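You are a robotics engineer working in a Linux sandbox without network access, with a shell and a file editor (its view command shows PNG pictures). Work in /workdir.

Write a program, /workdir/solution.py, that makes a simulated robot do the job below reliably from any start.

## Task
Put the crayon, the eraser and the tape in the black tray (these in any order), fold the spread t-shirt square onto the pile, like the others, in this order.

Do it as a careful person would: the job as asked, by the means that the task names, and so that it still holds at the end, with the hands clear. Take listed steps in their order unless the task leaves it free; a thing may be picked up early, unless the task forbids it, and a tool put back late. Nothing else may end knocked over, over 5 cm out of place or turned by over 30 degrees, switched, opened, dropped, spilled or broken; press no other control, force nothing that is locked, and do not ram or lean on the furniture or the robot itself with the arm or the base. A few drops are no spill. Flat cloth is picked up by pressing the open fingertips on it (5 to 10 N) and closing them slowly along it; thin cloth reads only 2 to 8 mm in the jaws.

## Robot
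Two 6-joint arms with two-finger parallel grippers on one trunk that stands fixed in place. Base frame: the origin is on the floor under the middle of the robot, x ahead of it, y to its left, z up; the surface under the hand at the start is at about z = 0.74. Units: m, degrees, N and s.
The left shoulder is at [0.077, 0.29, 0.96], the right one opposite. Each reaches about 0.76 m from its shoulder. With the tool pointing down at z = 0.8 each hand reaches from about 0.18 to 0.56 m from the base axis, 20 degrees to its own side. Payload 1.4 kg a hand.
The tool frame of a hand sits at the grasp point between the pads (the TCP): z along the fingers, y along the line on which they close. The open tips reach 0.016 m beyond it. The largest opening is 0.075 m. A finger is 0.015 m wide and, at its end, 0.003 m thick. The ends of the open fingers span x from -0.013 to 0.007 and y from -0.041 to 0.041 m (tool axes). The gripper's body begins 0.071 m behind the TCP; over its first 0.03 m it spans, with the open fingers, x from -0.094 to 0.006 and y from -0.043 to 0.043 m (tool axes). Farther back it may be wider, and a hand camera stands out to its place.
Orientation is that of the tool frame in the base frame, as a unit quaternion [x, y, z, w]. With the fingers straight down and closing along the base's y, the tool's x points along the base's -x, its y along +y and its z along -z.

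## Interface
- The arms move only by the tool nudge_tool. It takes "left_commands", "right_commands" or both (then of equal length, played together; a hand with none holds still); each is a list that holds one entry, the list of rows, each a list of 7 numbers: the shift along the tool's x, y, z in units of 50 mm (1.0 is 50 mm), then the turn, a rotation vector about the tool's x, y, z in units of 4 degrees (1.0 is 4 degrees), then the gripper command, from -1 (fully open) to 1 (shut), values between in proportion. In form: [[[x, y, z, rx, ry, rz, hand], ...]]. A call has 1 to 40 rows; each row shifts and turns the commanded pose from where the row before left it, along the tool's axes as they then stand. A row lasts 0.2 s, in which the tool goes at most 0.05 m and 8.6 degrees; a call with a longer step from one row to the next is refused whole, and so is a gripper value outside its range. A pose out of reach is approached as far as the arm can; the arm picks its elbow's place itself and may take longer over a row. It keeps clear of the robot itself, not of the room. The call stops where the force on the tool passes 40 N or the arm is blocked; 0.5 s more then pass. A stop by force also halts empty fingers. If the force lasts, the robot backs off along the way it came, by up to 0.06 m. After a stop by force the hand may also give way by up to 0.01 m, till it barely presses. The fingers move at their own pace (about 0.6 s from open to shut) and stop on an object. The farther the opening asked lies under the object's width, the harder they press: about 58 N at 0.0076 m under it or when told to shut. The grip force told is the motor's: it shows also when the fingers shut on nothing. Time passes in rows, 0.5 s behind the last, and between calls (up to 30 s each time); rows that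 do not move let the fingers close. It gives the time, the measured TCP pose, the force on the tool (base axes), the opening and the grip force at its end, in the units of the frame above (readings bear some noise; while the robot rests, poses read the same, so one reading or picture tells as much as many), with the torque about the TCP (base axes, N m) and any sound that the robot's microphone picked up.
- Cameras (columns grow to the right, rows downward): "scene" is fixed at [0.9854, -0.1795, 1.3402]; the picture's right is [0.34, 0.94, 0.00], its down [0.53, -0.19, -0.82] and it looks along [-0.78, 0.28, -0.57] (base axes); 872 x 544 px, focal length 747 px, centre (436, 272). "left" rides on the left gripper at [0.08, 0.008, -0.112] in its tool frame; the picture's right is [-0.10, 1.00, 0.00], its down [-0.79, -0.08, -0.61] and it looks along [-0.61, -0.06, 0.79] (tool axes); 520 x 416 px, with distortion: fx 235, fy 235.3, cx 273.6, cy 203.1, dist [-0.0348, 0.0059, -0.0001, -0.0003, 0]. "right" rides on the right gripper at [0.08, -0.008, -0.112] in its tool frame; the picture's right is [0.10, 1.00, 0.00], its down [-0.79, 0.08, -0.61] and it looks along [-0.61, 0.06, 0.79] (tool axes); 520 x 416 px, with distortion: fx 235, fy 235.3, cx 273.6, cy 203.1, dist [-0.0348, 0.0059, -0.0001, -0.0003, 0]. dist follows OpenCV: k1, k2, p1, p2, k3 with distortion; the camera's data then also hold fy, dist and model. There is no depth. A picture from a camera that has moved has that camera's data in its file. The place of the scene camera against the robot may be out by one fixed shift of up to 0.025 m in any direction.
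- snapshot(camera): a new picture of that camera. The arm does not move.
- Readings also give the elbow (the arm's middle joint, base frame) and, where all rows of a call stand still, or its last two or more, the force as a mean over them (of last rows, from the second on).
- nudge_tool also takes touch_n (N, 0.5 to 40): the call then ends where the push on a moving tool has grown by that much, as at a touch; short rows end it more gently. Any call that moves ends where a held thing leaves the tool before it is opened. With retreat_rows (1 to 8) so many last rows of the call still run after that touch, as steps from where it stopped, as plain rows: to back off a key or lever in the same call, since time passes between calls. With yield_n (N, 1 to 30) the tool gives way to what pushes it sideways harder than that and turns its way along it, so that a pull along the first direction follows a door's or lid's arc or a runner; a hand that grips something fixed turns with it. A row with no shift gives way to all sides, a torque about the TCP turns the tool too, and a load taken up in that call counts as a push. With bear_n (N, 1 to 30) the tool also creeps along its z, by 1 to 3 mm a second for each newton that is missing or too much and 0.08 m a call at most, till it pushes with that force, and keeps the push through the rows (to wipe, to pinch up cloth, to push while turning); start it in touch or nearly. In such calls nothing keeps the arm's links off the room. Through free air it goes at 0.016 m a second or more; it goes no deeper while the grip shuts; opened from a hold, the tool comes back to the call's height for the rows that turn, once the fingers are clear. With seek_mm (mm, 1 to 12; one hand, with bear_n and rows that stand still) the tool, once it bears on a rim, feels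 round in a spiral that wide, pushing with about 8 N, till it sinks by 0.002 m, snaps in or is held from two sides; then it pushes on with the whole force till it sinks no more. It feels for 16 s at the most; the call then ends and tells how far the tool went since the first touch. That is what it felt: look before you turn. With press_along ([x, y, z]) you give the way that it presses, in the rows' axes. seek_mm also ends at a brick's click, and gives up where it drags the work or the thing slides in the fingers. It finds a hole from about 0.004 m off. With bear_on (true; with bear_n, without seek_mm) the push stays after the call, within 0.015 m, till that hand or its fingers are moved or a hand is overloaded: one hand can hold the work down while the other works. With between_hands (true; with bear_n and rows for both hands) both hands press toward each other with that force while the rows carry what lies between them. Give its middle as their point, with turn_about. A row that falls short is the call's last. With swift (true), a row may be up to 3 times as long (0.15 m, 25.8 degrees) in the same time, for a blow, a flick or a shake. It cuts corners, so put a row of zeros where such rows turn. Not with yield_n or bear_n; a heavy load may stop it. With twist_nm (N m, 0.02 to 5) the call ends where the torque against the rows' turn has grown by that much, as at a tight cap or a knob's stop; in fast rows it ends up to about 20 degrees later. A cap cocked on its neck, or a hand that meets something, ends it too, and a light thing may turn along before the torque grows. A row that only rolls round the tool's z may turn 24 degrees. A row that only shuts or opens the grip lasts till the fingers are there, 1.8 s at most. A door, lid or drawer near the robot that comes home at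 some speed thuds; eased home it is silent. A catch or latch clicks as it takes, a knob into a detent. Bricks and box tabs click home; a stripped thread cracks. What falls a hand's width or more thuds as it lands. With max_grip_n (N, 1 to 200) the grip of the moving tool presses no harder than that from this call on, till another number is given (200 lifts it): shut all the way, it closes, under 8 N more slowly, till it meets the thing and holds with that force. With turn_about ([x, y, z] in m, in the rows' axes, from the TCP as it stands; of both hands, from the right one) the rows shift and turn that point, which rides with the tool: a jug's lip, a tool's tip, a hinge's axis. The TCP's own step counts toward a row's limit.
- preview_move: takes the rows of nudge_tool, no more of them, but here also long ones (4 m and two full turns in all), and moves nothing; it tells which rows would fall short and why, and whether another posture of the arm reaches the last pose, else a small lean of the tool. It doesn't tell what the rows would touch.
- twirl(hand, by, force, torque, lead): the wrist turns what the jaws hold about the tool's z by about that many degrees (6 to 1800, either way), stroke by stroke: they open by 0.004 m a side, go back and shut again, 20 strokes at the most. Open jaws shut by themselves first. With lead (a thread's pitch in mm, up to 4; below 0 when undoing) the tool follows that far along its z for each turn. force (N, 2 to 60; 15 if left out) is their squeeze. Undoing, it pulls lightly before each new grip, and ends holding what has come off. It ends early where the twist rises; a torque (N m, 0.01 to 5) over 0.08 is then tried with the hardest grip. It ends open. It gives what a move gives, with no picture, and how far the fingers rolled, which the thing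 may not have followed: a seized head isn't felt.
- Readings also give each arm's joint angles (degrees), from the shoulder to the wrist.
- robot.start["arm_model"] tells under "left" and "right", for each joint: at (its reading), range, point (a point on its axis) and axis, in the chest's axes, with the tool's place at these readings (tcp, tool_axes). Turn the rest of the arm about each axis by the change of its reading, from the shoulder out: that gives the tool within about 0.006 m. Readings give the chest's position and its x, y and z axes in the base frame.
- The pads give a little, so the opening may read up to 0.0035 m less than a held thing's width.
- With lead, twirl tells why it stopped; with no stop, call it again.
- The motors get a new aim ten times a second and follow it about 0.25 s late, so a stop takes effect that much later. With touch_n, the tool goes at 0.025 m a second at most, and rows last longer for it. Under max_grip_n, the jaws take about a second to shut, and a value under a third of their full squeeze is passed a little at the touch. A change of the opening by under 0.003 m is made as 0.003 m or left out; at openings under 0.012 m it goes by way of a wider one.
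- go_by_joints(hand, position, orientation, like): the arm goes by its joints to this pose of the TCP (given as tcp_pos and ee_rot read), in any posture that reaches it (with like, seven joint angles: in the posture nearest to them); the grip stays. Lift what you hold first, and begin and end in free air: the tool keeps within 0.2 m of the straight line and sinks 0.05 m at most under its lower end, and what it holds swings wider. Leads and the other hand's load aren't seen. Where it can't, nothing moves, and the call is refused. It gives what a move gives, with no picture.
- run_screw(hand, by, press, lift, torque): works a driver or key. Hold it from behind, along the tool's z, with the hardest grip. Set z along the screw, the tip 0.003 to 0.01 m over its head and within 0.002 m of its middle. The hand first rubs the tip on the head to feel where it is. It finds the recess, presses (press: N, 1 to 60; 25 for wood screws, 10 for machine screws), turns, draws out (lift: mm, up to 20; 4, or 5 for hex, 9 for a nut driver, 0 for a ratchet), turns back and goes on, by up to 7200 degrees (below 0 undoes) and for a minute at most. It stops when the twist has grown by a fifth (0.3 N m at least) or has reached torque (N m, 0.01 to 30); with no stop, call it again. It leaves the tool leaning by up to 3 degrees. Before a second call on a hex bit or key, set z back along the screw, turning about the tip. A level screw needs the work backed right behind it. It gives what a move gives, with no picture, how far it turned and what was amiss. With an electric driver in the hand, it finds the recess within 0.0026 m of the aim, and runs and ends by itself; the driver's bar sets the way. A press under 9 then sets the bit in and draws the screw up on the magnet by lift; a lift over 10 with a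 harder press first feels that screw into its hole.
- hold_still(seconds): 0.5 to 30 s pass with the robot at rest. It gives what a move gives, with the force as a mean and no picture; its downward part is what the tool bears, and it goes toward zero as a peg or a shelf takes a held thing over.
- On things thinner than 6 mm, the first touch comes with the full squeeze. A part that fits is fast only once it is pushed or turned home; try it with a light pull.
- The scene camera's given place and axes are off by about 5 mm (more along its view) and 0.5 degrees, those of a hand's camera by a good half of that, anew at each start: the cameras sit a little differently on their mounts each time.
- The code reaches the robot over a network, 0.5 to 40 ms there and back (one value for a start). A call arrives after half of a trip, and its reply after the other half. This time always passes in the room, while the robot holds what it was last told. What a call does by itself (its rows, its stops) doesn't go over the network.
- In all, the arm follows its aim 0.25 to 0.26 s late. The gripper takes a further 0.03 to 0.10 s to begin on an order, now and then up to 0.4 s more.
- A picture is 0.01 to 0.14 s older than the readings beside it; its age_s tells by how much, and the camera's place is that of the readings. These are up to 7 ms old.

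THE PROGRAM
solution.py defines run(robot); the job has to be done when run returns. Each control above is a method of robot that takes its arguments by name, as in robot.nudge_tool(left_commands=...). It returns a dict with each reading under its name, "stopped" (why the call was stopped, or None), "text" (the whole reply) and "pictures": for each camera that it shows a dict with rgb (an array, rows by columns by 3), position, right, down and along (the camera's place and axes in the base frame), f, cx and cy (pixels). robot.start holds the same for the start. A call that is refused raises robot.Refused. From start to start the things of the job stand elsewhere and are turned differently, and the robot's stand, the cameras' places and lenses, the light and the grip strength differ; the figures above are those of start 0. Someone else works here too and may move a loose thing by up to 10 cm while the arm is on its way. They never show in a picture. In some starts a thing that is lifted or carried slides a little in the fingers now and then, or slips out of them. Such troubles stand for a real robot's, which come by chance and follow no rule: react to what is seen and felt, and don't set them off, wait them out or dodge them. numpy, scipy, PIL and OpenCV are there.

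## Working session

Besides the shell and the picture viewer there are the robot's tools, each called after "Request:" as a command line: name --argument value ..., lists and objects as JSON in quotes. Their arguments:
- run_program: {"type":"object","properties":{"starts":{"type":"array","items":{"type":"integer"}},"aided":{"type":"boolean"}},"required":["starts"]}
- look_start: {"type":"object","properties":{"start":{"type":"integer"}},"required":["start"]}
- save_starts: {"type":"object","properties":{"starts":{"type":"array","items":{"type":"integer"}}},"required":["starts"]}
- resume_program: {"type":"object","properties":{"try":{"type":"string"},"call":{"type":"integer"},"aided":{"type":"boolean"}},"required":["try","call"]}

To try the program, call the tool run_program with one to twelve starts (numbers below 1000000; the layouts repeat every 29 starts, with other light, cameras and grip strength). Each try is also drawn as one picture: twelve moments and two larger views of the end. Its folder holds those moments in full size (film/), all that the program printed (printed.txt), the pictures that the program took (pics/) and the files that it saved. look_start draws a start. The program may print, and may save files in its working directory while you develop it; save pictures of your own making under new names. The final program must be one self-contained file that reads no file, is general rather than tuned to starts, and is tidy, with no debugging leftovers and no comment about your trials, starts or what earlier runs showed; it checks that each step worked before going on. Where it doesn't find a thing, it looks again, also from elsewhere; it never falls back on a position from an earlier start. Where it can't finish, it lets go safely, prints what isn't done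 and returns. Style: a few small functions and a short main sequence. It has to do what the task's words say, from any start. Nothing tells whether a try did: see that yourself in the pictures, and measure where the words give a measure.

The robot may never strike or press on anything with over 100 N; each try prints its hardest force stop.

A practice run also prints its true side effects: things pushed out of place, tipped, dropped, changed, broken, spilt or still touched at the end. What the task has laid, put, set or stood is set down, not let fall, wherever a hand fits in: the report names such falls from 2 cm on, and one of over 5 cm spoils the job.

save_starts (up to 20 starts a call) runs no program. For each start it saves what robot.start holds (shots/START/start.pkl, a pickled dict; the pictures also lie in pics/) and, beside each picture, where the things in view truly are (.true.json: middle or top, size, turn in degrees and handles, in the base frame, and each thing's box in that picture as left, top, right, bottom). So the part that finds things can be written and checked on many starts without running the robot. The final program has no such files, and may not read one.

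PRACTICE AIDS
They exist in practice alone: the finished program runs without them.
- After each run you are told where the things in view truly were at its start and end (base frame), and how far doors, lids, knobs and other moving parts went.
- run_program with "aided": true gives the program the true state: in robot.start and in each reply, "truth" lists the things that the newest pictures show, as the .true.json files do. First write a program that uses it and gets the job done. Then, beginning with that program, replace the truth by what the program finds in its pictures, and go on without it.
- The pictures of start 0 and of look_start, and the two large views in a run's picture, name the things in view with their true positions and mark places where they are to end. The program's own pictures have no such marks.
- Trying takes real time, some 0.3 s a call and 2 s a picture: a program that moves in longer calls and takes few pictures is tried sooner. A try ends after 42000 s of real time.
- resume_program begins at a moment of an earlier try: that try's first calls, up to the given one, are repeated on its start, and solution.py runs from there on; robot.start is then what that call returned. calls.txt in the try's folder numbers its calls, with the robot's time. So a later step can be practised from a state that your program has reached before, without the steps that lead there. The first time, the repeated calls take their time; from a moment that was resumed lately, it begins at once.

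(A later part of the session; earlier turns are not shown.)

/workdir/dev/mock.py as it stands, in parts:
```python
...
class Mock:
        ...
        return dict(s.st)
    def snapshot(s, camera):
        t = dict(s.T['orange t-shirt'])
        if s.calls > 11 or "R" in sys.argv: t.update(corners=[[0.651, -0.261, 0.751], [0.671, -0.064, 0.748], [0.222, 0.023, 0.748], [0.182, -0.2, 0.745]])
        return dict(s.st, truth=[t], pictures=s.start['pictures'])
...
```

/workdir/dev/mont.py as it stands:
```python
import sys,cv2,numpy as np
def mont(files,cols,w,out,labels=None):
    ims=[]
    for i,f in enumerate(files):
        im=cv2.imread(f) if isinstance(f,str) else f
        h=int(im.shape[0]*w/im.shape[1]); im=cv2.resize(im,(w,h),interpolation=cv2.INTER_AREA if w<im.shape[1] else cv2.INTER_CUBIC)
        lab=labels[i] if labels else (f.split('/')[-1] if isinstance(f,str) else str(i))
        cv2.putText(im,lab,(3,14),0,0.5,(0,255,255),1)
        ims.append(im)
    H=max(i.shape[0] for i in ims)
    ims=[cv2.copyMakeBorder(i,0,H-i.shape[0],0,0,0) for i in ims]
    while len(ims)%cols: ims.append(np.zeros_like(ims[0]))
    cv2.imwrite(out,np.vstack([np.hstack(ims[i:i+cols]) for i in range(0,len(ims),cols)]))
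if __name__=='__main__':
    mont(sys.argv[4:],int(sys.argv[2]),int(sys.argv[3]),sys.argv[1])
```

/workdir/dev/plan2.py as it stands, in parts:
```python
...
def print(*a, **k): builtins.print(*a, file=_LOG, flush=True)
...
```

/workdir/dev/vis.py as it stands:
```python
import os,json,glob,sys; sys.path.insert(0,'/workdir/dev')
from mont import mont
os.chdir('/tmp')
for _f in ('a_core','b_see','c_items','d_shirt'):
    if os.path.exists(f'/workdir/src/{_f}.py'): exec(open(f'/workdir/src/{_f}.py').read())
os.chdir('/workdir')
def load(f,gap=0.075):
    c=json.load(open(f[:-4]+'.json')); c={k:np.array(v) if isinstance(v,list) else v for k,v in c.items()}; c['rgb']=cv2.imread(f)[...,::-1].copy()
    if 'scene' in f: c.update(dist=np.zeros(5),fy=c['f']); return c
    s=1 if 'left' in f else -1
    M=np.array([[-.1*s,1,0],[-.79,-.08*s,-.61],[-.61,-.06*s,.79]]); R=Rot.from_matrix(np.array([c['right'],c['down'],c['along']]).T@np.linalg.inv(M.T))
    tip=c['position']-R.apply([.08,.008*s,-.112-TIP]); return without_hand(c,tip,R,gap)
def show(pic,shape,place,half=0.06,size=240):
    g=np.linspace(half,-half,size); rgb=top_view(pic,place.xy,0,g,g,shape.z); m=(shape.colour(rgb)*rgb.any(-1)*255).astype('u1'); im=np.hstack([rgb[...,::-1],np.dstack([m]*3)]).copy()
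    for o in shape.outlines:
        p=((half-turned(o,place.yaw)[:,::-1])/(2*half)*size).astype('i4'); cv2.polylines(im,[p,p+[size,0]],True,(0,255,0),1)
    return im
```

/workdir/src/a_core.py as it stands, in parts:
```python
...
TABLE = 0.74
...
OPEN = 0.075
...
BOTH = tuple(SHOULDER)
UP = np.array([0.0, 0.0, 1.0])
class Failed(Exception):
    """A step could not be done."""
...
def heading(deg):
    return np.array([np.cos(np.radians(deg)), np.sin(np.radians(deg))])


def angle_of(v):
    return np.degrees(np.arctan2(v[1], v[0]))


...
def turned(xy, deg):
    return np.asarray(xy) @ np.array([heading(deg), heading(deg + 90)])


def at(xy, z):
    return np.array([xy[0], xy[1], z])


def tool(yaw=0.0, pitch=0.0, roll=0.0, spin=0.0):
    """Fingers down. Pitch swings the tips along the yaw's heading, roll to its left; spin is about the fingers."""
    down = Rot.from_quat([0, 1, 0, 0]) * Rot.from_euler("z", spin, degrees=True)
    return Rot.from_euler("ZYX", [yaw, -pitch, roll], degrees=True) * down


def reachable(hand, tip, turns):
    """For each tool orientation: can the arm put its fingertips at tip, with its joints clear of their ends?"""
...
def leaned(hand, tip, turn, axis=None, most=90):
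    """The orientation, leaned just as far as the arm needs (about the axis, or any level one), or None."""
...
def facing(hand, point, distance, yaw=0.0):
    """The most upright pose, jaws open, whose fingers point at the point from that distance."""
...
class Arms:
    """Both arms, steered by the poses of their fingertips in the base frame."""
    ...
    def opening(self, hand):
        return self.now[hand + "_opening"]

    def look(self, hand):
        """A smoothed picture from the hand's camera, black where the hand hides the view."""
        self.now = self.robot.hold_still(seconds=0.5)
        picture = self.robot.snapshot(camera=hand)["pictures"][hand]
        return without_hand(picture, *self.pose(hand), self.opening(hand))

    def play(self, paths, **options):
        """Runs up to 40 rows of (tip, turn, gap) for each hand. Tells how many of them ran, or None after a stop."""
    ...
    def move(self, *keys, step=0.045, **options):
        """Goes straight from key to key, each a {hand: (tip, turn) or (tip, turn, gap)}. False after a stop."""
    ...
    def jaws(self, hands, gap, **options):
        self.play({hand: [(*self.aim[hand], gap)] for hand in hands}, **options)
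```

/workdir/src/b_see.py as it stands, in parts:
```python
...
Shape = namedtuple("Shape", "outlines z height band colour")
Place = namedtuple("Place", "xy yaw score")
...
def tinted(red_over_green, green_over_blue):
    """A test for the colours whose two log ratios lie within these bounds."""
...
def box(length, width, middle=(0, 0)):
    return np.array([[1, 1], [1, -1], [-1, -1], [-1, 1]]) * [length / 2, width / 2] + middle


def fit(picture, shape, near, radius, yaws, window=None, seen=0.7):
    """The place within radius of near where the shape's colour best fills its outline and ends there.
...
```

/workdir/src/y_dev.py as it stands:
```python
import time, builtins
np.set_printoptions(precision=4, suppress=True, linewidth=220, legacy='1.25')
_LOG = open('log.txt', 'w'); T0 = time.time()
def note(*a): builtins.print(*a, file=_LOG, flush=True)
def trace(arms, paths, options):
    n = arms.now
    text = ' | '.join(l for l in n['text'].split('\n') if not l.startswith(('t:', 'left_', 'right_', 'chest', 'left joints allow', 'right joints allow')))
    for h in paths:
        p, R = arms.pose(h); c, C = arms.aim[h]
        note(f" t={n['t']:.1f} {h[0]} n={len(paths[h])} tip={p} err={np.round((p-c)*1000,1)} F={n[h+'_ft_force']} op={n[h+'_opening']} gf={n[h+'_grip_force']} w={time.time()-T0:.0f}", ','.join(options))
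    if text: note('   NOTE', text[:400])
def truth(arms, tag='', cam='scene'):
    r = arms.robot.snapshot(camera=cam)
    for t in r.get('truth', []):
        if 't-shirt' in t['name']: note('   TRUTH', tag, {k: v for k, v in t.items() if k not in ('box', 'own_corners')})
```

View /workdir/dev/m1.png

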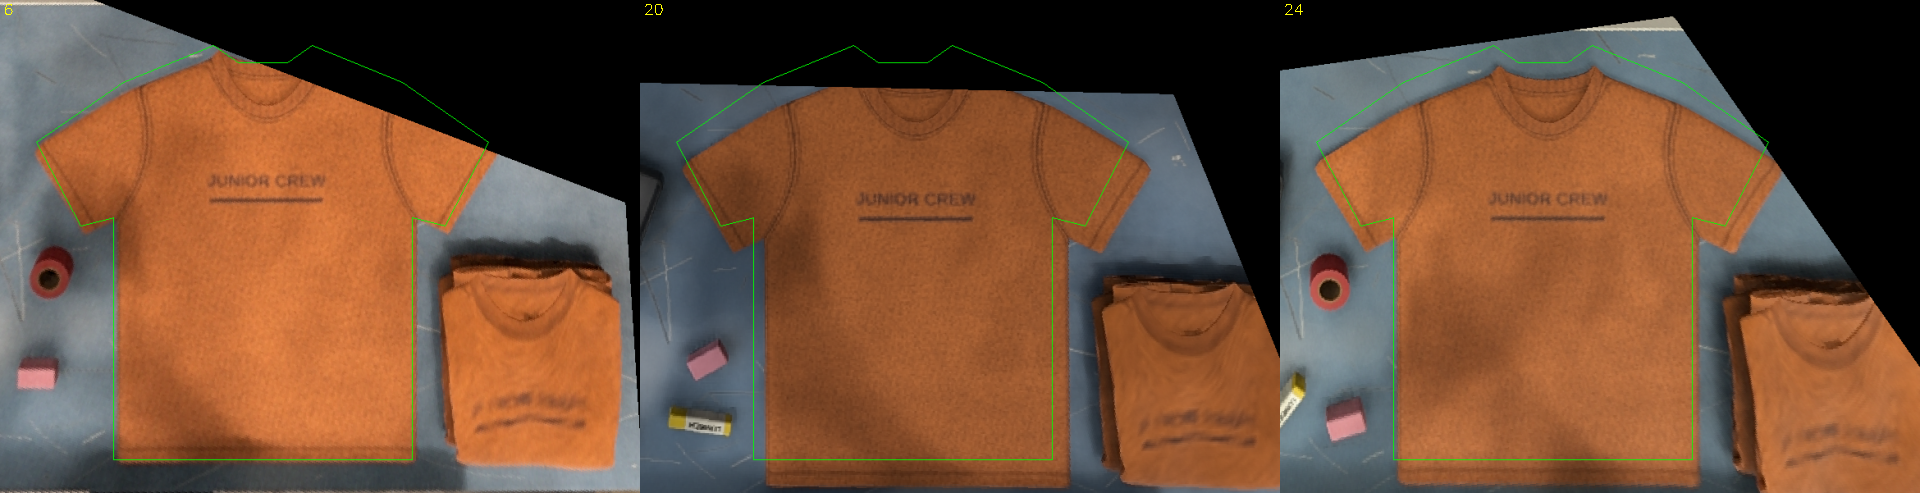

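```bash
cd /workdir; cat > dev/t9.py <<'E'
exec(open('/workdir/dev/vis.py').read())
def lean(hand,tip,turn):
    R=leaned(hand,np.array(tip),turn); return -1 if R is None else round(np.degrees((R*turn.inv()).magnitude()))
for hx,cy in [(.194,-.07),(.194,-.22),(.244,-.27),(.294,-.22),(.294,-.12)]:
    x=hx+.138
    print(hx,cy,'out',[lean('right',(x,y,z),tool(-90)) for z in(.752,.85) for y in np.linspace(cy-.46,-.42,3)],
      'back+90',[lean('right',(x,y,z),tool(90,-15)) for z in(.752,.85) for y in np.linspace(-.16,cy-.2,3)],
      'back-90',[lean('right',(x,y,z),tool(-90,38)) for z in(.752,.85) for y in np.linspace(-.16,cy-.2,3)])
    xm=max(.215,hx)+.22
    print('   pinch',lean('left',(xm,.02,.743),tool(-6,0,-30,90)),lean('right',(xm,-.125,.743),tool(-6,0,10,90)),'lifted',
       [min([r for r in range(0,90,5) if reachable(h,np.array(p),tool(-6,r,ro,90))[0]] or [-1]) for h,p,ro in (('left',(xm,.02,1.05),-38),('right',(xm,-.125,1.05),20))])
    for yl in (-.23,-.255):
      print('   lay',yl,[[ (lambda a:(a[0],a[-1]) if a else None)([r for r in range(0,90,5) if reachable(h,np.array((hx+.035+s,y,.781+z)),tool(0,r,ro,90))[0]]) for s,z in ((.225,.275),(.11,.13),(0,.02))] for h,y,ro in (('left',yl,-38),('right',yl-.155,20))])
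import glob
for s in range(29):
    T={}
    for f in glob.glob(f'shots/{s}/pics/*.true.json'):
        for t in json.load(open(f))['things']: T[t['name']]=t
    t=T.get('tray')
    if t: c=turned(box(.11,.16),t['yaw'])+t['centre'][:2]; print(s,round(t['centre'][0],2),round(c[:,1].min(),3),end=' | ')
E
python3 dev/t9.py
```

```text
0.194 -0.07 out [0, 0, 0, 0, 0, 0] back+90 [0, 0, 0, 0, 0, 0] back-90 [24, 14, 3, 24, 14, 3]
   pinch 0 0 lifted [5, 5]
   lay -0.23 [[(50, 85), (0, 85), (0, 85)], [(25, 85), (0, 85), (0, 85)]]
   lay -0.255 [[(55, 85), (10, 85), (0, 85)], [(25, 85), (0, 85), (0, 85)]]
0.194 -0.22 out [0, 0, 0, 0, 0, 0] back+90 [0, 0, 0, 0, 0, 0] back-90 [24, 0, 0, 24, 0, 0]
   pinch 0 0 lifted [5, 5]
   lay -0.23 [[(50, 85), (0, 85), (0, 85)], [(25, 85), (0, 85), (0, 85)]]
   lay -0.255 [[(55, 85), (10, 85), (0, 85)], [(25, 85), (0, 85), (0, 85)]]
0.244 -0.27 out [10, 0, 0, 14, 0, 0] back+90 [0, 0, 0, 0, 0, 0] back-90 [20, 0, 0, 20, 0, 0]
   pinch 0 0 lifted [10, 5]
   lay -0.23 [[(60, 85), (10, 85), (0, 85)], [(25, 85), (0, 80), (0, 75)]]
   lay -0.255 [[(65, 85), (20, 85), (0, 85)], [(30, 85), (0, 85), (0, 75)]]
0.294 -0.22 out [8, 0, 0, 13, 0, 0] back+90 [0, 0, 0, 0, 0, 0] back-90 [16, 0, 0, 16, 0, 0]
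   pinch 0 0 lifted [20, 10]
   lay -0.23 [[(70, 85), (25, 85), (0, 85)], [(30, 85), (0, 85), (0, 80)]]
   lay -0.255 [[(80, 85), (30, 85), (0, 85)], [(35, 85), (0, 85), (0, 80)]]
0.294 -0.12 out [0, 0, 0, 0, 0, 0] back+90 [0, 0, 0, 0, 0, 0] back-90 [16, 2, 0, 16, 2, 0]
   pinch 0 0 lifted [20, 10]
   lay -0.23 [[(70, 85), (25, 85), (0, 85)], [(30, 85), (0, 85), (0, 80)]]
   lay -0.255 [[(80, 85), (30, 85), (0, 85)], [(35, 85), (0, 85), (0, 80)]]
0 0.52 0.147 | 1 0.48 0.182 | 2 0.62 0.149 | 3 0.6 0.278 | 4 0.51 0.2 | 5 0.56 0.212 | 6 0.55 0.165 | 7 0.44 0.116 | 8 0.56 0.154 | 9 0.56 0.107 | 10 0.49 0.152 | 11 0.46 0.235 | 12 0.54 0.062 | 13 0.56 0.132 | 14 0.58 0.245 | 15 0.51 0.248 | 16 0.58 0.073 | 17 0.34 0.114 | 18 0.52 0.171 | 19 0.62 0.187 | 20 0.51 0.179 | 21 0.5 0.155 | 22 0.39 0.084 | 23 0.53 0.161 | 24 0.52 0.246 | 25 0.56 0.144 | 26 0.52 0.227 | 27 0.54 0.221 | 28 0.61 0.117 | 
```

```bash
cd /workdir; for d in runs/009_start*; do echo -n "$d "; sed -n 2p $d/log.txt | tr '\n' ' '; grep -m1 '^pull' $d/log.txt | cut -c20-55 | tr '\n' ' '; grep -m1 '^shoulder' $d/log.txt | tr '\n' ' '; grep -m3 TRUTH $d/log.txt | sed -n 2p | grep -o "'corners': [^t]*" ; done; sed -n 1,60p dev/lib0.py | grep -n -i "tip\|def tool" 
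```

```text
runs/009_start14 0.244 -0.12 D  p=[0.22   0.0141 0.7918] err=[ 3.7  shoulder [0.6312 0.0146 0.757 ] 2.568155328116644 42.0 'corners': [[0.649, -0.265, 0.749], [0.678, -0.055, 0.749], [0.223, 0.02, 0.749], [0.189, -0.201, 0.752]], '
runs/009_start2 0.244 -0.17 E1 p=[ 0.2189 -0.0361  0.7911] err=[ 2. shoulder [ 0.6293 -0.0385  0.757 ] 1.44093267613208 34.0 'corners': [[0.648, -0.26, 0.747], [0.682, -0.06, 0.75], [0.228, 0.017, 0.752], [0.182, -0.201, 0.751]], '
runs/009_start20 0.194 -0.12 D p=[0.2192 0.     0.7923] err=[ 2.9   shoulder [ 0.6307 -0.0104  0.757 ] 1.2457914391672087 39.99999999999999 'corners': [[0.623, -0.281, 0.746], [0.645, -0.071, 0.748], [0.19, -0.003, 0.749], [0.159, -0.217, 0.751]], '
runs/009_start23 0.194 -0.17 E3  p=[ 0.218  -0.0506  0.7914] err=[ 1 shoulder [ 0.6288 -0.0599  0.757 ] 0.6230946673918769 31.999999999999993 'corners': [[0.627, -0.264, 0.746], [0.655, -0.064, 0.75], [0.2, 0.013, 0.752], [0.162, -0.205, 0.752]], '
runs/009_start24 0.194 -0.07 H p=[0.22   0.0494 0.794 ] err=[ 3.7   shoulder [0.6305 0.0389 0.757 ] 0.8079213054358019 47.99999999999999 'corners': [[0.625, -0.239, 0.751], [0.65, -0.037, 0.756], [0.198, 0.04, 0.758], [0.159, -0.176, 0.743]], '
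runs/009_start25 0.244 -0.17 E2  p=[ 0.2195 -0.0329  0.7908] err=[ 3 shoulder [ 0.6317 -0.0362  0.757 ] 2.306703129431439 36.00000000000001 'corners': [[0.647, -0.269, 0.748], [0.682, -0.057, 0.756], [0.227, 0.02, 0.742], [0.194, -0.199, 0.744]], '
runs/009_start26 0.194 -0.07 C p=[0.2171 0.0499 0.7944] err=[ 0.8   shoulder [0.6285 0.0412 0.757 ] 1.8679437711756406 48.00000000000001 'corners': [[0.634, -0.223, 0.752], [0.651, -0.026, 0.751], [0.195, 0.05, 0.746], [0.173, -0.16, 0.75]], '
runs/009_start28 0.244 -0.22 C p=[ 0.2175 -0.0832  0.7902] err=[ 1. shoulder [ 0.6277 -0.0868  0.757 ] 1.789104191712485 29.999999999999993 'corners': [[0.65, -0.259, 0.75], [0.678, -0.049, 0.752], [0.227, 0.023, 0.743], [0.184, -0.203, 0.751]], '
runs/009_start3 0.244 -0.07 D p=[0.2179 0.0658 0.7935] err=[ 1.6   shoulder [0.6289 0.0669 0.757 ] 2.192188066365509 52.0 'corners': [[0.652, -0.229, 0.752], [0.686, -0.038, 0.741], [0.238, 0.068, 0.753], [0.193, -0.154, 0.753]], '
runs/009_start6 0.194 -0.17 C p=[ 0.2197 -0.0478  0.7916] err=[ 3. shoulder [ 0.6357 -0.0616  0.757 ] 0.1856067327699833 33.99999999999999 'corners': [[0.63, -0.279, 0.754], [0.646, -0.066, 0.751], [0.192, 0.003, 0.749], [0.168, -0.197, 0.751]], '
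runs/009_start7 0.194 -0.22 E1 p=[ 0.2206 -0.0973  0.7903] err=[ 4. shoulder [ 0.6332 -0.1121  0.757 ] -0.6233454552332061 28.0 'corners': [[0.633, -0.262, 0.752], [0.662, -0.072, 0.747], [0.209, 0.014, 0.761], [0.167, -0.19, 0.747]], '
runs/009_start9 0.294 -0.22 E1 p=[ 0.2193 -0.0668  0.7889] err=[ 3. shoulder [ 0.6297 -0.0648  0.757 ] 5.5968233527534395 31.999999999999993 'corners': [[0.7, -0.272, 0.75], [0.726, -0.05, 0.75], [0.282, 0.026, 0.761], [0.245, -0.198, 0.741]], '
30:    """fingers down, turned by yaw about z, tips leaned by lean toward the azimuth"""
```

```bash
cd /workdir; cat > src/d_shirt.py <<'E'
# ---------------------------------------------------------------- the t-shirt

CLOTH = tinted((0.36, 1), (0.36, 2))
HALF_SHIRT = np.array([(0, 0.182), (0.296, 0.182), (0.285, 0.222), (0.387, 0.275), (0.463, 0.151), (0.492, 0.069),
                       (0.505, 0.06), (0.484, 0.02)])
SHIRT = np.vstack([HALF_SHIRT, HALF_SHIRT[::-1] * [1, -1]])     # up from the hem, and to the left of the middle
HEM_GRIP, SHOULDER_GRIP = np.array([0.025, 0.1]), np.array([0.445, 0.1])
SPAN = 0.42                                   # between these two grips
WAIST = 0.245                                 # from the hem to the cross fold
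PILE_SIZE = np.array([0.244, 0.215])
PILE_TOP = TABLE + 0.041
PILE = Shape([box(*PILE_SIZE)], TABLE + 0.023, 0.034, 0.012, CLOTH)
SIDE = {"left": 1, "right": -1}
# Paths of the hands: (to the left of their end point, above the table, left hand's roll) and (ahead, above the pile).
ZIGZAG = [(-0.05, 0.395, -50), (-0.06, 0.37, -50), (-0.14, 0.305, -50), (-0.205, 0.23, -60), (-0.18, 0.195, -50),
          (-0.11, 0.12, -45), (-0.06, 0.055, -30), (-0.035, 0.03, -30), (0, 0.019, -30)]
DRAPE = [(0.225, 0.275), (0.205, 0.225), (0.11, 0.13), (0.035, 0.05), (0, 0.02)]


def flat(outline):
    return Shape([outline], TABLE + 0.004, 0, 0.02, CLOTH)


def home_in(arms, hand, name, shape, place, pose, window=None):
    """Hovers at pose(place) and corrects the place by the hand's camera till the two agree."""
    for _ in range(4):
        arms.move({hand: pose(place)})
        last, place = place, fit(arms.look(hand), shape, place.xy, 0.08, place.yaw + np.arange(-10, 11), window, 0.3)
        note("home in", name, last, place)  # DEV
        if place.score > 0.5 and np.linalg.norm(place.xy - last.xy) < 0.025:
            return place
    raise Failed(f"the {name} was not found")


def pinch(arms, hand, xy, turn, gap, thickness):
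    """Presses the open fingertips on the cloth and closes them along it till they hold a fold that thick."""
    for force in (6, 8, 10):
        arms.move({hand: (at(xy, TABLE + 0.03), turn, gap)}, {hand: (at(xy, TABLE + 0.003), turn)}, step=0.015)
        tip, turn = arms.aim[hand]
        arms.play({hand: [(tip, turn, gap)] * 4 + [(tip, turn, 0)]}, max_grip_n=40, bear_n=force,
                  press_along=turn.inv().apply(-UP).tolist())
        if arms.opening(hand) > thickness:
            return
        gap = min(OPEN, gap + 0.01)
        arms.jaws([hand], gap)
    raise Failed("the t-shirt could not be pinched up")


def carry_cloth(arms, keys, step):
    if not arms.move(*keys, step=step) or min(arms.opening(hand) for hand in keys[0]) < 0.001:
        raise Failed("the t-shirt was lost on the way")


def let_go(arms, hands):
    arms.jaws(hands, 0.028)
    arms.move({hand: (arms.aim[hand][0] - 0.04 * arms.aim[hand][1].apply(UP) + 0.03 * UP, arms.aim[hand][1])
               for hand in hands}, step=0.03)


def outreach(tip, yaw):
    """The right hand's pose, pitched forward as far as it needs, and high enough for its camera to clear the table."""
    turn = leaned("right", tip - 0.015 * UP, tool(yaw), axis=at(heading(yaw - 90), 0)) or tool(yaw, 45)
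    return at(tip, max(tip[2], TABLE + 0.032 - turn.apply([0.08, 0, -0.124])[2])), turn


def grip_side(arms):
    """Pinches the hem and, once the shirt is drawn into reach, the shoulder. Gives where the hem's grip lay."""
    shape = flat(SHIRT - HEM_GRIP)
    lookouts = np.array([(0.24, 0), (0.24, 0.15), (0.24, -0.12), (0.36, 0)])
    hem = search(arms, "left", "t-shirt", shape, range(-30, 31, 3), lookouts, 0.6, window=0.2, seen=0.4)
    hem = home_in(arms, "left", "hem", shape, hem, lambda place: (at(place.xy, TABLE + 0.06), tool(place.yaw)), 0.13)
    pinch(arms, "left", hem.xy, tool(hem.yaw), 0.033, 0.001)
    held = np.array([0.217, hem.xy[1] + 0.3 * max(0, hem.xy[0] - 0.21)])
    carry_cloth(arms, [{"left": (at(held, TABLE + 0.048), tool(0, -12, -30))}], 0.03)
    truth(arms, 'pulled')  # DEV

    def hover(place):
        tip, turn = outreach(at(place.xy, TABLE + 0.07), place.yaw)
        return tip, turn, OPEN

    shoulder = Place(held + (SPAN - 0.008) * heading(hem.yaw), hem.yaw, 0)
    shoulder = home_in(arms, "right", "shoulder", flat(SHIRT - SHOULDER_GRIP), shoulder, hover, 0.16)
    xy = held + (SPAN - 0.008) * heading(angle_of(shoulder.xy - held))
    pinch(arms, "right", xy, outreach(at(xy, TABLE), shoulder.yaw)[1], 0.033, 0.001)
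    return hem.xy


def fold_sides(arms, start, yaw):
    """Hangs the shirt from its left fold line and lays it down in a zigzag, so that both sides come to lie under."""
    keys = []
    for aside, height, roll in ZIGZAG:
        hem = at(start + aside * heading(yaw + 90), TABLE + height)
        keys.append({"left": (hem, tool(yaw, -12, roll)), "right": outreach(hem + at(SPAN * heading(yaw), 0), yaw)})
    for part, step in ((keys[:1], 0.035), (keys[1:4], 0.03), (keys[4:], 0.03)):
        carry_cloth(arms, part, step)
    let_go(arms, BOTH)


def push_pile(arms, pile, goal_y):
    """Slides the pile sideways with the right hand's open fingertips. Gives its place before and after."""
    way = np.sign(goal_y - pile.xy[1])

    def pose(place, clear=0.02, z=PILE_TOP + 0.05, lean=0):
        xy = place.xy - way * (PILE_SIZE[1] / 2 + 0.007 + clear) * heading(place.yaw + 90)
        return at(xy, z), tool(place.yaw - 90 * way, lean), OPEN

    before = home_in(arms, "right", "pile", PILE, pile, pose)
    goal = Place(np.array([before.xy[0], goal_y]), 0, 0)
    arms.move({"right": pose(before, 0.035, lean=-10)}, {"right": pose(before, 0.035, TABLE + 0.012, -10)}, step=0.03)
    arms.move({"right": pose(before, 0, TABLE + 0.012, -10)}, {"right": pose(goal, 0, TABLE + 0.012, -10)},
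              {"right": pose(goal, 0.025, TABLE + 0.015, -10)}, step=0.025)
    return before, home_in(arms, "right", "pile", PILE, goal, pose)


def fold_hands(middle, yaw, span, z, pitch, rolls=(-38, 20)):
    """Both hands on a fold line across the strip, their jaws closing along the strip."""
    return {hand: (at(middle + SIDE[hand] * span / 2 * heading(yaw + 90), z), tool(yaw, pitch, roll, 90))
            for hand, roll in zip(BOTH, rolls)}


def least_pitch(middle, yaw, span, z):
    for pitch in range(0, 85, 2):
        if all(reachable(hand, *pose)[0] for hand, pose in fold_hands(middle, yaw, span, z, pitch).items()):
            break
    return pitch


def grip_waist(arms, middle, yaw):
    """Pinches all layers of the strip near both of its edges. Gives the grips' middle and distance."""
    hover = fold_hands(middle, yaw, 0.15, TABLE + 0.06, 0, (-30, 8))
    arms.move({hand: (tip + 0.05 * UP, turn, OPEN) for hand, (tip, turn) in hover.items()}, hover)
    edges = []
    for hand in BOTH:
        near = middle + SIDE[hand] * 0.1 * heading(yaw + 90)
        edge = fit(arms.look(hand), flat(box(0.3, 0.1, (0, -0.05 * SIDE[hand]))), near, 0.04, [yaw], 0.05, 0.3)
        note("edge", hand, near, edge)  # DEV
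        if edge.score < 0.5:
            raise Failed("the t-shirt's sides did not fold under")
        edges.append((edge.xy - middle) @ heading(yaw + 90))
    middle, span = middle + np.mean(edges) * heading(yaw + 90), edges[0] - edges[1] - 2 * INSET
    for hand, (tip, turn) in fold_hands(middle, yaw, span, TABLE, 0, (-30, 8)).items():
        pinch(arms, hand, tip[:2], turn, WAIST_GAP, 0.004)
    return middle, span + 0.006


def fold_onto(arms, middle, yaw, span, pile):
    """Lifts the strip by its waist and drapes it over the pile from the far edge on, with the collar on top."""
    end = pile.xy - (PILE_SIZE[0] / 2 - 0.015) * heading(pile.yaw)
    first = least_pitch(end + DRAPE[0][0] * heading(pile.yaw), pile.yaw, span, PILE_TOP + DRAPE[0][1])
    last = np.clip((end[0] - 0.232) * 700, 0, 35)
    z = PILE_TOP + DRAPE[0][1]
    keys = [fold_hands(middle, yaw, span, TABLE + 0.05, 0, (-30, 8)),
            fold_hands(middle, yaw, span, z, max(25, least_pitch(middle, yaw, span, z)))]
    keys += [fold_hands(end + ahead * heading(pile.yaw), pile.yaw, span, PILE_TOP + height,
                        np.interp(ahead, (0, DRAPE[1][0]), (last, first))) for ahead, height in DRAPE]
    for part, step in ((keys[:2], 0.035), (keys[2:3], 0.03), (keys[3:], 0.025)):
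        carry_cloth(arms, part, step)
        truth(arms, 'drape')  # DEV
    let_go(arms, BOTH)


INSET, WAIST_GAP = 0.028, 0.06
PARKED = {"left": (np.array([0.33, 0.25, 0.97]), tool(0), OPEN), "right": (np.array([0.33, -0.45, 0.97]), tool(-20), OPEN)}


def fold_shirt(arms):
    hem = grip_side(arms)
    start = np.array([max(0.215, hem[0] - HEM_GRIP[0]), min(0.075, hem[1] + 0.2)])
    yaw = np.degrees(np.arcsin((0.03 - start[1]) / SPAN))
    fold_sides(arms, start, yaw)
    arms.move({"left": (at(start, 0.95), tool(), OPEN)})
    beside = hem + [0.1, -0.41]
    pile = search(arms, "right", "pile", PILE, range(-30, 31, 3), beside + [(-0.04, 0), (0, -0.1), (0, 0.1)], 0.5, seen=0.5)
    truth(arms, 'strip')  # DEV
    home, pile = push_pile(arms, pile, -0.2 - PILE_SIZE[1] / 2)
    truth(arms, 'pushed')  # DEV
    middle, span = grip_waist(arms, start + turned((WAIST - HEM_GRIP[0], -0.093), yaw), yaw)
    fold_onto(arms, middle, yaw, span, pile)
    arms.move({"left": (at(start, 0.95), tool(), OPEN), "right": facing("right", at(pile.xy - [0.04, 0], TABLE), 0.25)})
    arms.look("right"); truth(arms, 'laid')  # DEV
    pile = push_pile(arms, pile, home.xy[1])[1]
    arms.move({"right": facing("right", at(pile.xy - [0.04, 0], TABLE), 0.25)})
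    arms.look("right"); truth(arms, 'end', 'right')  # DEV


E
cat > src/z_shirt.py <<'E'
def run(robot):
    arms = Arms(robot)
    try:
        arms.move({"right": PARKED["right"]})
        fold_shirt(arms)
    except Failed as e:
        print('FAILED', e)
    print('t', round(arms.now['t']))
E
python3 - <<'E'
import re
s=open('/workdir/dev/mock.py').read()
s=s.replace("    def snapshot(s, camera):","    def hold_still(s, seconds):\n        s.t += seconds; s.st.update(t=s.t); return dict(s.st)\n    def snapshot(s, camera):")
open('/workdir/dev/mock.py','w').write(s)
E
cat > dev/mk.sh <<'E'
#!/bin/bash
cd /workdir; cat src/a_core.py src/b_see.py src/c_items.py src/d_shirt.py src/y_dev.py src/z_$1.py > solution.py; python3 -m py_compile solution.py && echo built
E
chmod +x dev/mk.sh; dev/mk.sh shirt
cat > dev/t10.py <<'E'
import sys; sys.path.insert(0,'/workdir/dev')
from mock import *
CLS={14:(.244,-.12),24:(.194,-.07),9:(.294,-.22),12:(.244,-.27)}
for n,(hx,cy) in CLS.items():
    g={}; exec(open('/workdir/solution.py').read(),g); m=Mock(n); P=g['Place']
    def search(arms,hand,name,shape,yaws,lookouts,least,**k):
        arms.move({hand:g['facing'](hand,g['at'](lookouts[0],.74),.22)}); arms.look(hand)
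        return P(np.array([hx+.025,cy+.1]) if name!='pile' else np.array([hx+.138,cy-.316]),0,1)
    g['search']=search; g['fit']=lambda pic,sh,near,*a,**k:P(near,np.median(a[1]),1); g['without_hand']=lambda *a:None
    m.st['left_opening']=.075
    pin=g['pinch']; g['pinch']=lambda a,h,xy,t,gap,th:pin(a,h,xy,t,gap,.001)
    g['run'](m); print(n,m.calls)
E
python3 dev/t10.py; grep -v TRUTH log.txt | cut -c1-70 | head -70
```

```text
built
t 77
14 36
t 76
24 36
t 78
9 36
t 79
12 36
 t=1.9 r n=7 tip=[ 0.33 -0.45  0.97] err=[-0. -0.  0.] F=[-0.9, -0.7, 
 t=3.0 l n=3 tip=[ 0.24 -0.    0.96] err=[-0. -0.  0.] F=[-1.2, 0.2, -
 t=5.2 l n=6 tip=[ 0.269 -0.17   0.8  ] err=[-0. -0.  0.] F=[-1.2, 0.2
home in hem Place(xy=array([ 0.269, -0.17 ]), yaw=0, score=1) Place(xy
 t=7.2 l n=5 tip=[ 0.269 -0.17   0.743] err=[-0. -0.  0.] F=[-1.2, 0.2
 t=8.7 l n=5 tip=[ 0.269 -0.17   0.743] err=[-0. -0.  0.] F=[-1.2, 0.2
 t=10.0 l n=4 tip=[ 0.217  -0.1523  0.788 ] err=[-0. -0.  0.] F=[-1.2,
 t=12.7 r n=11 tip=[ 0.629  -0.1523  0.81  ] err=[ 0. -0. -0.] F=[-0.9
home in shoulder Place(xy=array([ 0.629 , -0.1523]), yaw=0.0, score=0)
 t=14.7 r n=5 tip=[ 0.629  -0.1523  0.743 ] err=[ 0. -0. -0.] F=[-0.9,
 t=16.2 r n=5 tip=[ 0.629  -0.1523  0.743 ] err=[ 0. -0. -0.] F=[-0.9,
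 t=19.1 l n=12 tip=[ 0.244 -0.02   1.135] err=[0. 0. 0.] F=[-1.2, 0.2,
 t=19.1 r n=12 tip=[ 0.664 -0.02   1.135] err=[ 0. -0. -0.] F=[-0.9, -
 t=21.4 l n=9 tip=[ 0.244 -0.175  0.97 ] err=[0. 0. 0.] F=[-1.2, 0.2, 
 t=21.4 r n=9 tip=[ 0.664 -0.175  0.97 ] err=[ 0. -0.  0.] F=[-0.9, -0
 t=24.5 l n=13 tip=[0.244 0.03  0.759] err=[ 0. -0.  0.] F=[-1.2, 0.2,
 t=24.5 r n=13 tip=[0.664  0.03   0.7638] err=[ 0. -0.  0.] F=[-0.9, -
 t=25.2 l n=1 tip=[0.244 0.03  0.759] err=[ 0. -0.  0.] F=[-1.2, 0.2, 
 t=25.2 r n=1 tip=[0.664  0.03   0.7638] err=[ 0. -0.  0.] F=[-0.9, -0
 t=26.3 l n=3 tip=[0.2512 0.05   0.8229] err=[0. 0. 0.] F=[-1.2, 0.2, 
 t=26.3 r n=3 tip=[0.6316 0.03   0.8173] err=[ 0. -0.  0.] F=[-0.9, -0
 t=27.6 l n=4 tip=[0.244 0.03  0.95 ] err=[0. 0. 0.] F=[-1.2, 0.2, -0.
 t=31.3 r n=16 tip=[ 0.3175 -0.58    0.9597] err=[ 0. -0.  0.] F=[-0.9
 t=34.5 r n=11 tip=[ 0.382  -0.7205  0.831 ] err=[ 0. -0.  0.] F=[-0.9
home in pile Place(xy=array([ 0.382, -0.586]), yaw=0, score=1) Place(x
 t=36.3 r n=4 tip=[ 0.382  -0.7355  0.752 ] err=[0. 0. 0.] F=[-0.9, -0
 t=40.0 r n=16 tip=[ 0.382 -0.447  0.755] err=[ 0.  0. -0.] F=[-0.9, -
 t=40.9 r n=2 tip=[ 0.382 -0.442  0.831] err=[ 0.  0. -0.] F=[-0.9, -0
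home in pile Place(xy=array([ 0.382 , -0.3075]), yaw=0, score=0) Place
 t=44.7 l n=14 tip=[0.464 0.012 0.8  ] err=[ 0. -0.  0.] F=[-1.2, 0.2,
 t=44.7 r n=14 tip=[ 0.464 -0.138  0.8  ] err=[ 0.  0. -0.] F=[-0.9, -
edge left [0.464 0.037] Place(xy=array([0.464, 0.037]), yaw=0.0, score
edge right [ 0.464 -0.163] Place(xy=array([ 0.464, -0.163]), yaw=0.0, 
 t=47.2 l n=5 tip=[0.464 0.009 0.743] err=[ 0. -0.  0.] F=[-1.2, 0.2, 
 t=48.7 l n=5 tip=[0.464 0.009 0.743] err=[ 0. -0.  0.] F=[-1.2, 0.2, 
 t=50.2 r n=5 tip=[ 0.464 -0.135  0.743] err=[ 0.  0. -0.] F=[-0.9, -0
 t=51.7 r n=5 tip=[ 0.464 -0.135  0.743] err=[ 0.  0. -0.] F=[-0.9, -0
 t=54.2 l n=10 tip=[0.464 0.012 1.056] err=[0. 0. 0.] F=[-1.2, 0.2, -0
 t=54.2 r n=10 tip=[ 0.464 -0.138  1.056] err=[0. 0. 0.] F=[-0.9, -0.7
 t=56.5 l n=9 tip=[ 0.5    -0.2325  1.056 ] err=[0. 0. 0.] F=[-1.2, 0.
 t=56.5 r n=9 tip=[ 0.5    -0.3825  1.056 ] err=[0. 0. 0.] F=[-0.9, -0
 t=60.2 l n=16 tip=[ 0.275  -0.2325  0.801 ] err=[-0.  0.  0.] F=[-1.2
 t=60.2 r n=16 tip=[ 0.275  -0.3825  0.801 ] err=[0. 0. 0.] F=[-0.9, -
 t=60.9 l n=1 tip=[ 0.275  -0.2325  0.801 ] err=[-0.  0.  0.] F=[-1.2,
 t=60.9 r n=1 tip=[ 0.275  -0.3825  0.801 ] err=[0. 0. 0.] F=[-0.9, -0
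 t=62.0 l n=3 tip=[ 0.2592 -0.2079  0.8583] err=[-0.  0.  0.] F=[-1.2,
 t=62.0 r n=3 tip=[ 0.2561 -0.3962  0.8635] err=[0. 0. 0.] F=[-0.9, -0
 t=65.3 l n=14 tip=[0.244 0.03  0.95 ] err=[0. 0. 0.] F=[-1.2, 0.2, -0
 t=65.3 r n=14 tip=[ 0.342  -0.3075  0.99  ] err=[0. 0. 0.] F=[-0.9, -
 t=68.5 r n=11 tip=[ 0.382 -0.173  0.831] err=[0. 0. 0.] F=[-0.9, -0.7
home in pile Place(xy=array([ 0.382 , -0.3075]), yaw=0.0, score=1) Pla
 t=70.5 r n=5 tip=[ 0.382 -0.158  0.752] err=[0. 0. 0.] F=[-0.9, -0.7,
 t=74.2 r n=16 tip=[ 0.382  -0.4465  0.755 ] err=[0. 0. 0.] F=[-0.9, -
 t=75.1 r n=2 tip=[ 0.382  -0.4515  0.831 ] err=[0. 0. 0.] F=[-0.9, -0
home in pile Place(xy=array([ 0.382, -0.586]), yaw=0, score=0) Place(x
 t=78.3 r n=11 tip=[ 0.3029 -0.586   0.9869] err=[0. 0. 0.] F=[-0.9, -
```

Request:
run_program --starts '[2,3,14,20,24,27]' --aided true

```text
start 2: the program ran to its end; ended at 44 s after 31 calls; force stops 0; side effects: none; picture: runs/016_start2/film.png
truly, at the start (base frame, m): crayon middle [0.397, 0.247, 0.748], turned -67.0 degrees; black tray top [0.622, 0.237, 0.744], turned -59.0 degrees; eraser middle [0.427, 0.073, 0.748], turned -82.0 degrees; tape middle [0.501, 0.099, 0.749], turned -68.0 degrees; orange t-shirt middle [0.504, -0.17, 0.742], its own corners (two of the hem, then the upper outer ends) [[0.244, 0.012, 0.742], [0.244, -0.352, 0.743], [0.631, -0.445, 0.743], [0.631, 0.104, 0.743]], the middle of its top edge [0.728, -0.17, 0.742], 100% lying open; tray middle [0.622, 0.237, 0.754], turned -59.0 degrees; folded orange t-shirt middle [0.382, -0.486, 0.771], turned -89.0 degrees; folded orange t-shirt middle [0.379, -0.483, 0.75], turned -91.0 degrees
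truly, at the end (base frame, m): crayon middle [0.397, 0.247, 0.748], turned -67.0 degrees; black tray top [0.622, 0.237, 0.744], turned -59.0 degrees; eraser middle [0.427, 0.073, 0.748], turned -82.0 degrees; tape middle [0.501, 0.099, 0.749], turned -68.0 degrees; orange t-shirt middle [0.463, -0.048, 0.747], its own corners (two of the hem, then the upper outer ends) [[0.216, 0.023, 0.742], [0.194, -0.11, 0.74], [0.569, -0.031, 0.741], [0.59, -0.097, 0.745]], the middle of its top edge [0.679, -0.07, 0.742], 58% lying open; folded orange t-shirt middle [0.382, -0.486, 0.771], turned -89.0 degrees; folded orange t-shirt middle [0.379, -0.483, 0.75], turned -91.0 degrees
FAILED the pile was not found
t 44

start 3: the program ran to its end; ended at 27 s after 23 calls; force stops 0; side effects: crew tee is still touched; picture: runs/016_start3/film.png
truly, at the start (base frame, m): crayon middle [0.444, 0.253, 0.748], turned -62.0 degrees; black tray top [0.601, 0.337, 0.744], turned -87.0 degrees; eraser middle [0.284, 0.27, 0.748], turned -165.0 degrees; tape middle [0.521, 0.226, 0.749], turned -116.0 degrees; orange t-shirt middle [0.504, -0.07, 0.742], its own corners (two of the hem, then the upper outer ends) [[0.244, 0.112, 0.742], [0.244, -0.252, 0.743], [0.631, -0.345, 0.743], [0.631, 0.204, 0.743]], the middle of its top edge [0.728, -0.07, 0.742], 100% lying open; folded orange t-shirt middle [0.382, -0.386, 0.771], turned -89.0 degrees; folded orange t-shirt middle [0.379, -0.383, 0.75], turned -91.0 degrees; tray middle [0.601, 0.337, 0.754], turned -87.0 degrees
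truly, at the end (base frame, m): crayon middle [0.444, 0.253, 0.748], turned -62.0 degrees; black tray top [0.601, 0.337, 0.744], turned -87.0 degrees; eraser middle [0.284, 0.27, 0.748], turned -165.0 degrees; tape middle [0.521, 0.226, 0.749], turned -116.0 degrees; orange t-shirt middle [0.454, -0.05, 0.744], its own corners (two of the hem, then the upper outer ends) [[0.188, 0.097, 0.741], [0.198, -0.225, 0.742], [0.583, -0.32, 0.742], [0.572, 0.218, 0.742]], the middle of its top edge [0.678, -0.045, 0.742], 100% lying open; tray middle [0.601, 0.337, 0.754], turned -87.0 degrees; leaflet middle [0.996, -0.01, 0.873], turned 90.0 degrees
FAILED the shoulder was not found
t 27

start 14: the program ran to its end; ended at 46 s after 31 calls; force stops 0; side effects: none; picture: runs/016_start14/film.png
truly, at the start (base frame, m): crayon middle [0.32, 0.197, 0.748], turned -114.0 degrees; black tray top [0.581, 0.304, 0.744], turned -93.0 degrees; eraser middle [0.433, 0.162, 0.748], turned -102.0 degrees; tape middle [0.493, 0.16, 0.749], turned -88.0 degrees; orange t-shirt middle [0.504, -0.12, 0.742], its own corners (two of the hem, then the upper outer ends) [[0.244, 0.062, 0.742], [0.244, -0.302, 0.743], [0.631, -0.395, 0.743], [0.631, 0.154, 0.743]], the middle of its top edge [0.728, -0.12, 0.742], 100% lying open; tray middle [0.581, 0.304, 0.754], turned -93.0 degrees
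truly, at the end (base frame, m): crayon middle [0.32, 0.197, 0.748], turned -114.0 degrees; black tray top [0.581, 0.304, 0.744], turned -93.0 degrees; eraser middle [0.433, 0.162, 0.748], turned -102.0 degrees; tape middle [0.493, 0.16, 0.749], turned -88.0 degrees; orange t-shirt middle [0.473, -0.046, 0.746], its own corners (two of the hem, then the upper outer ends) [[0.219, 0.022, 0.742], [0.211, -0.088, 0.742], [0.595, -0.032, 0.741], [0.585, -0.1, 0.745]], the middle of its top edge [0.691, -0.06, 0.742], 58% lying open; folded orange t-shirt middle [0.382, -0.436, 0.771], turned -89.0 degrees; folded orange t-shirt middle [0.379, -0.433, 0.75], turned -91.0 degrees
FAILED the pile was not found
t 46

start 20: the program ran to its end; ended at 91 s after 60 calls; force stops 0; side effects: crew pile was pushed out of place; crew tee is still touched; picture: runs/016_start20/film.png
truly, at the start (base frame, m): crayon middle [0.274, 0.14, 0.748], turned 82.0 degrees; black tray top [0.513, 0.259, 0.744], turned -111.0 degrees; eraser middle [0.347, 0.131, 0.748], turned -61.0 degrees; tape middle [0.259, 0.25, 0.749], turned 102.0 degrees; orange t-shirt middle [0.454, -0.12, 0.742], its own corners (two of the hem, then the upper outer ends) [[0.194, 0.062, 0.742], [0.194, -0.302, 0.743], [0.581, -0.395, 0.743], [0.581, 0.154, 0.743]], the middle of its top edge [0.678, -0.12, 0.742], 100% lying open; tray middle [0.513, 0.259, 0.754], turned -111.0 degrees; folded orange t-shirt middle [0.332, -0.436, 0.771], turned -89.0 degrees; folded orange t-shirt middle [0.329, -0.433, 0.75], turned -91.0 degrees
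truly, at the end (base frame, m): crayon middle [0.274, 0.14, 0.748], turned 82.0 degrees; black tray top [0.513, 0.259, 0.744], turned -111.0 degrees; eraser middle [0.347, 0.131, 0.748], turned -61.0 degrees; tape middle [0.259, 0.25, 0.749], turned 102.0 degrees; orange t-shirt middle [0.44, -0.046, 0.747], its own corners (two of the hem, then the upper outer ends) [[0.225, 0.055, 0.742], [0.219, -0.12, 0.742], [0.547, -0.073, 0.741], [0.531, -0.109, 0.745]], the middle of its top edge [0.635, -0.049, 0.742], 52% lying open; folded orange t-shirt middle [0.349, -0.333, 0.771], turned -87.0 degrees; folded orange t-shirt middle [0.347, -0.338, 0.75], turned -91.0 degrees; tray middle [0.513, 0.259, 0.754], turned -111.0 degrees
FAILED the t-shirt could not be pinched up
t 91

start 24: the program ran to its end; ended at 96 s after 74 calls; force stops 0; side effects: none; picture: runs/016_start24/film.png
truly, at the start (base frame, m): crayon middle [0.291, 0.251, 0.748], turned 142.0 degrees; black tray top [0.517, 0.316, 0.744], turned -102.0 degrees; eraser middle [0.276, 0.175, 0.748], turned -73.0 degrees; tape middle [0.442, 0.195, 0.749], turned -66.0 degrees; orange t-shirt middle [0.454, -0.07, 0.742], its own corners (two of the hem, then the upper outer ends) [[0.194, 0.112, 0.742], [0.194, -0.252, 0.743], [0.581, -0.345, 0.743], [0.581, 0.204, 0.743]], the middle of its top edge [0.678, -0.07, 0.742], 100% lying open; tray middle [0.517, 0.316, 0.754], turned -102.0 degrees; folded orange t-shirt middle [0.332, -0.386, 0.771], turned -89.0 degrees; folded orange t-shirt middle [0.329, -0.383, 0.75], turned -91.0 degrees
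truly, at the end (base frame, m): crayon middle [0.291, 0.251, 0.748], turned 142.0 degrees; black tray top [0.517, 0.316, 0.744], turned -102.0 degrees; eraser middle [0.276, 0.175, 0.748], turned -73.0 degrees; tape middle [0.442, 0.195, 0.749], turned -66.0 degrees; orange t-shirt middle [0.313, -0.357, 0.792], its own corners (two of the hem, then the upper outer ends) [[0.447, -0.296, 0.788], [0.42, -0.442, 0.791], [0.368, -0.392, 0.792], [0.358, -0.335, 0.791]], the middle of its top edge [0.429, -0.338, 0.798], 30% lying open; folded orange t-shirt middle [0.329, -0.37, 0.771], turned -88.0 degrees; folded orange t-shirt middle [0.327, -0.364, 0.75], turned -90.0 degrees; tray middle [0.517, 0.316, 0.754], turned -102.0 degrees
t 96

start 27: the program ran to its end; ended at 105 s after 80 calls; force stops 0; side effects: none; picture: runs/016_start27/film.png
truly, at the start (base frame, m): crayon middle [0.347, 0.144, 0.748], turned -102.0 degrees; black tray top [0.535, 0.288, 0.744], turned -81.0 degrees; eraser middle [0.394, 0.224, 0.748], turned 31.0 degrees; tape middle [0.496, 0.16, 0.749], turned -72.0 degrees; orange t-shirt middle [0.554, -0.12, 0.742], its own corners (two of the hem, then the upper outer ends) [[0.294, 0.062, 0.742], [0.294, -0.302, 0.743], [0.681, -0.395, 0.743], [0.681, 0.154, 0.743]], the middle of its top edge [0.778, -0.12, 0.742], 100% lying open; tray middle [0.535, 0.288, 0.754], turned -81.0 degrees
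truly, at the end (base frame, m): crayon middle [0.347, 0.144, 0.748], turned -102.0 degrees; black tray top [0.535, 0.288, 0.744], turned -81.0 degrees; eraser middle [0.394, 0.224, 0.748], turned 31.0 degrees; tape middle [0.496, 0.16, 0.749], turned -72.0 degrees; orange t-shirt middle [0.428, -0.407, 0.791], its own corners (two of the hem, then the upper outer ends) [[0.536, -0.343, 0.791], [0.5, -0.53, 0.781], [0.483, -0.477, 0.795], [0.51, -0.382, 0.787]], the middle of its top edge [0.553, -0.419, 0.772], 34% lying open; folded orange t-shirt middle [0.426, -0.421, 0.771], turned -92.0 degrees; folded orange t-shirt middle [0.425, -0.416, 0.75], turned -93.0 degrees; tray middle [0.535, 0.288, 0.754], turned -81.0 degrees
t 105
```

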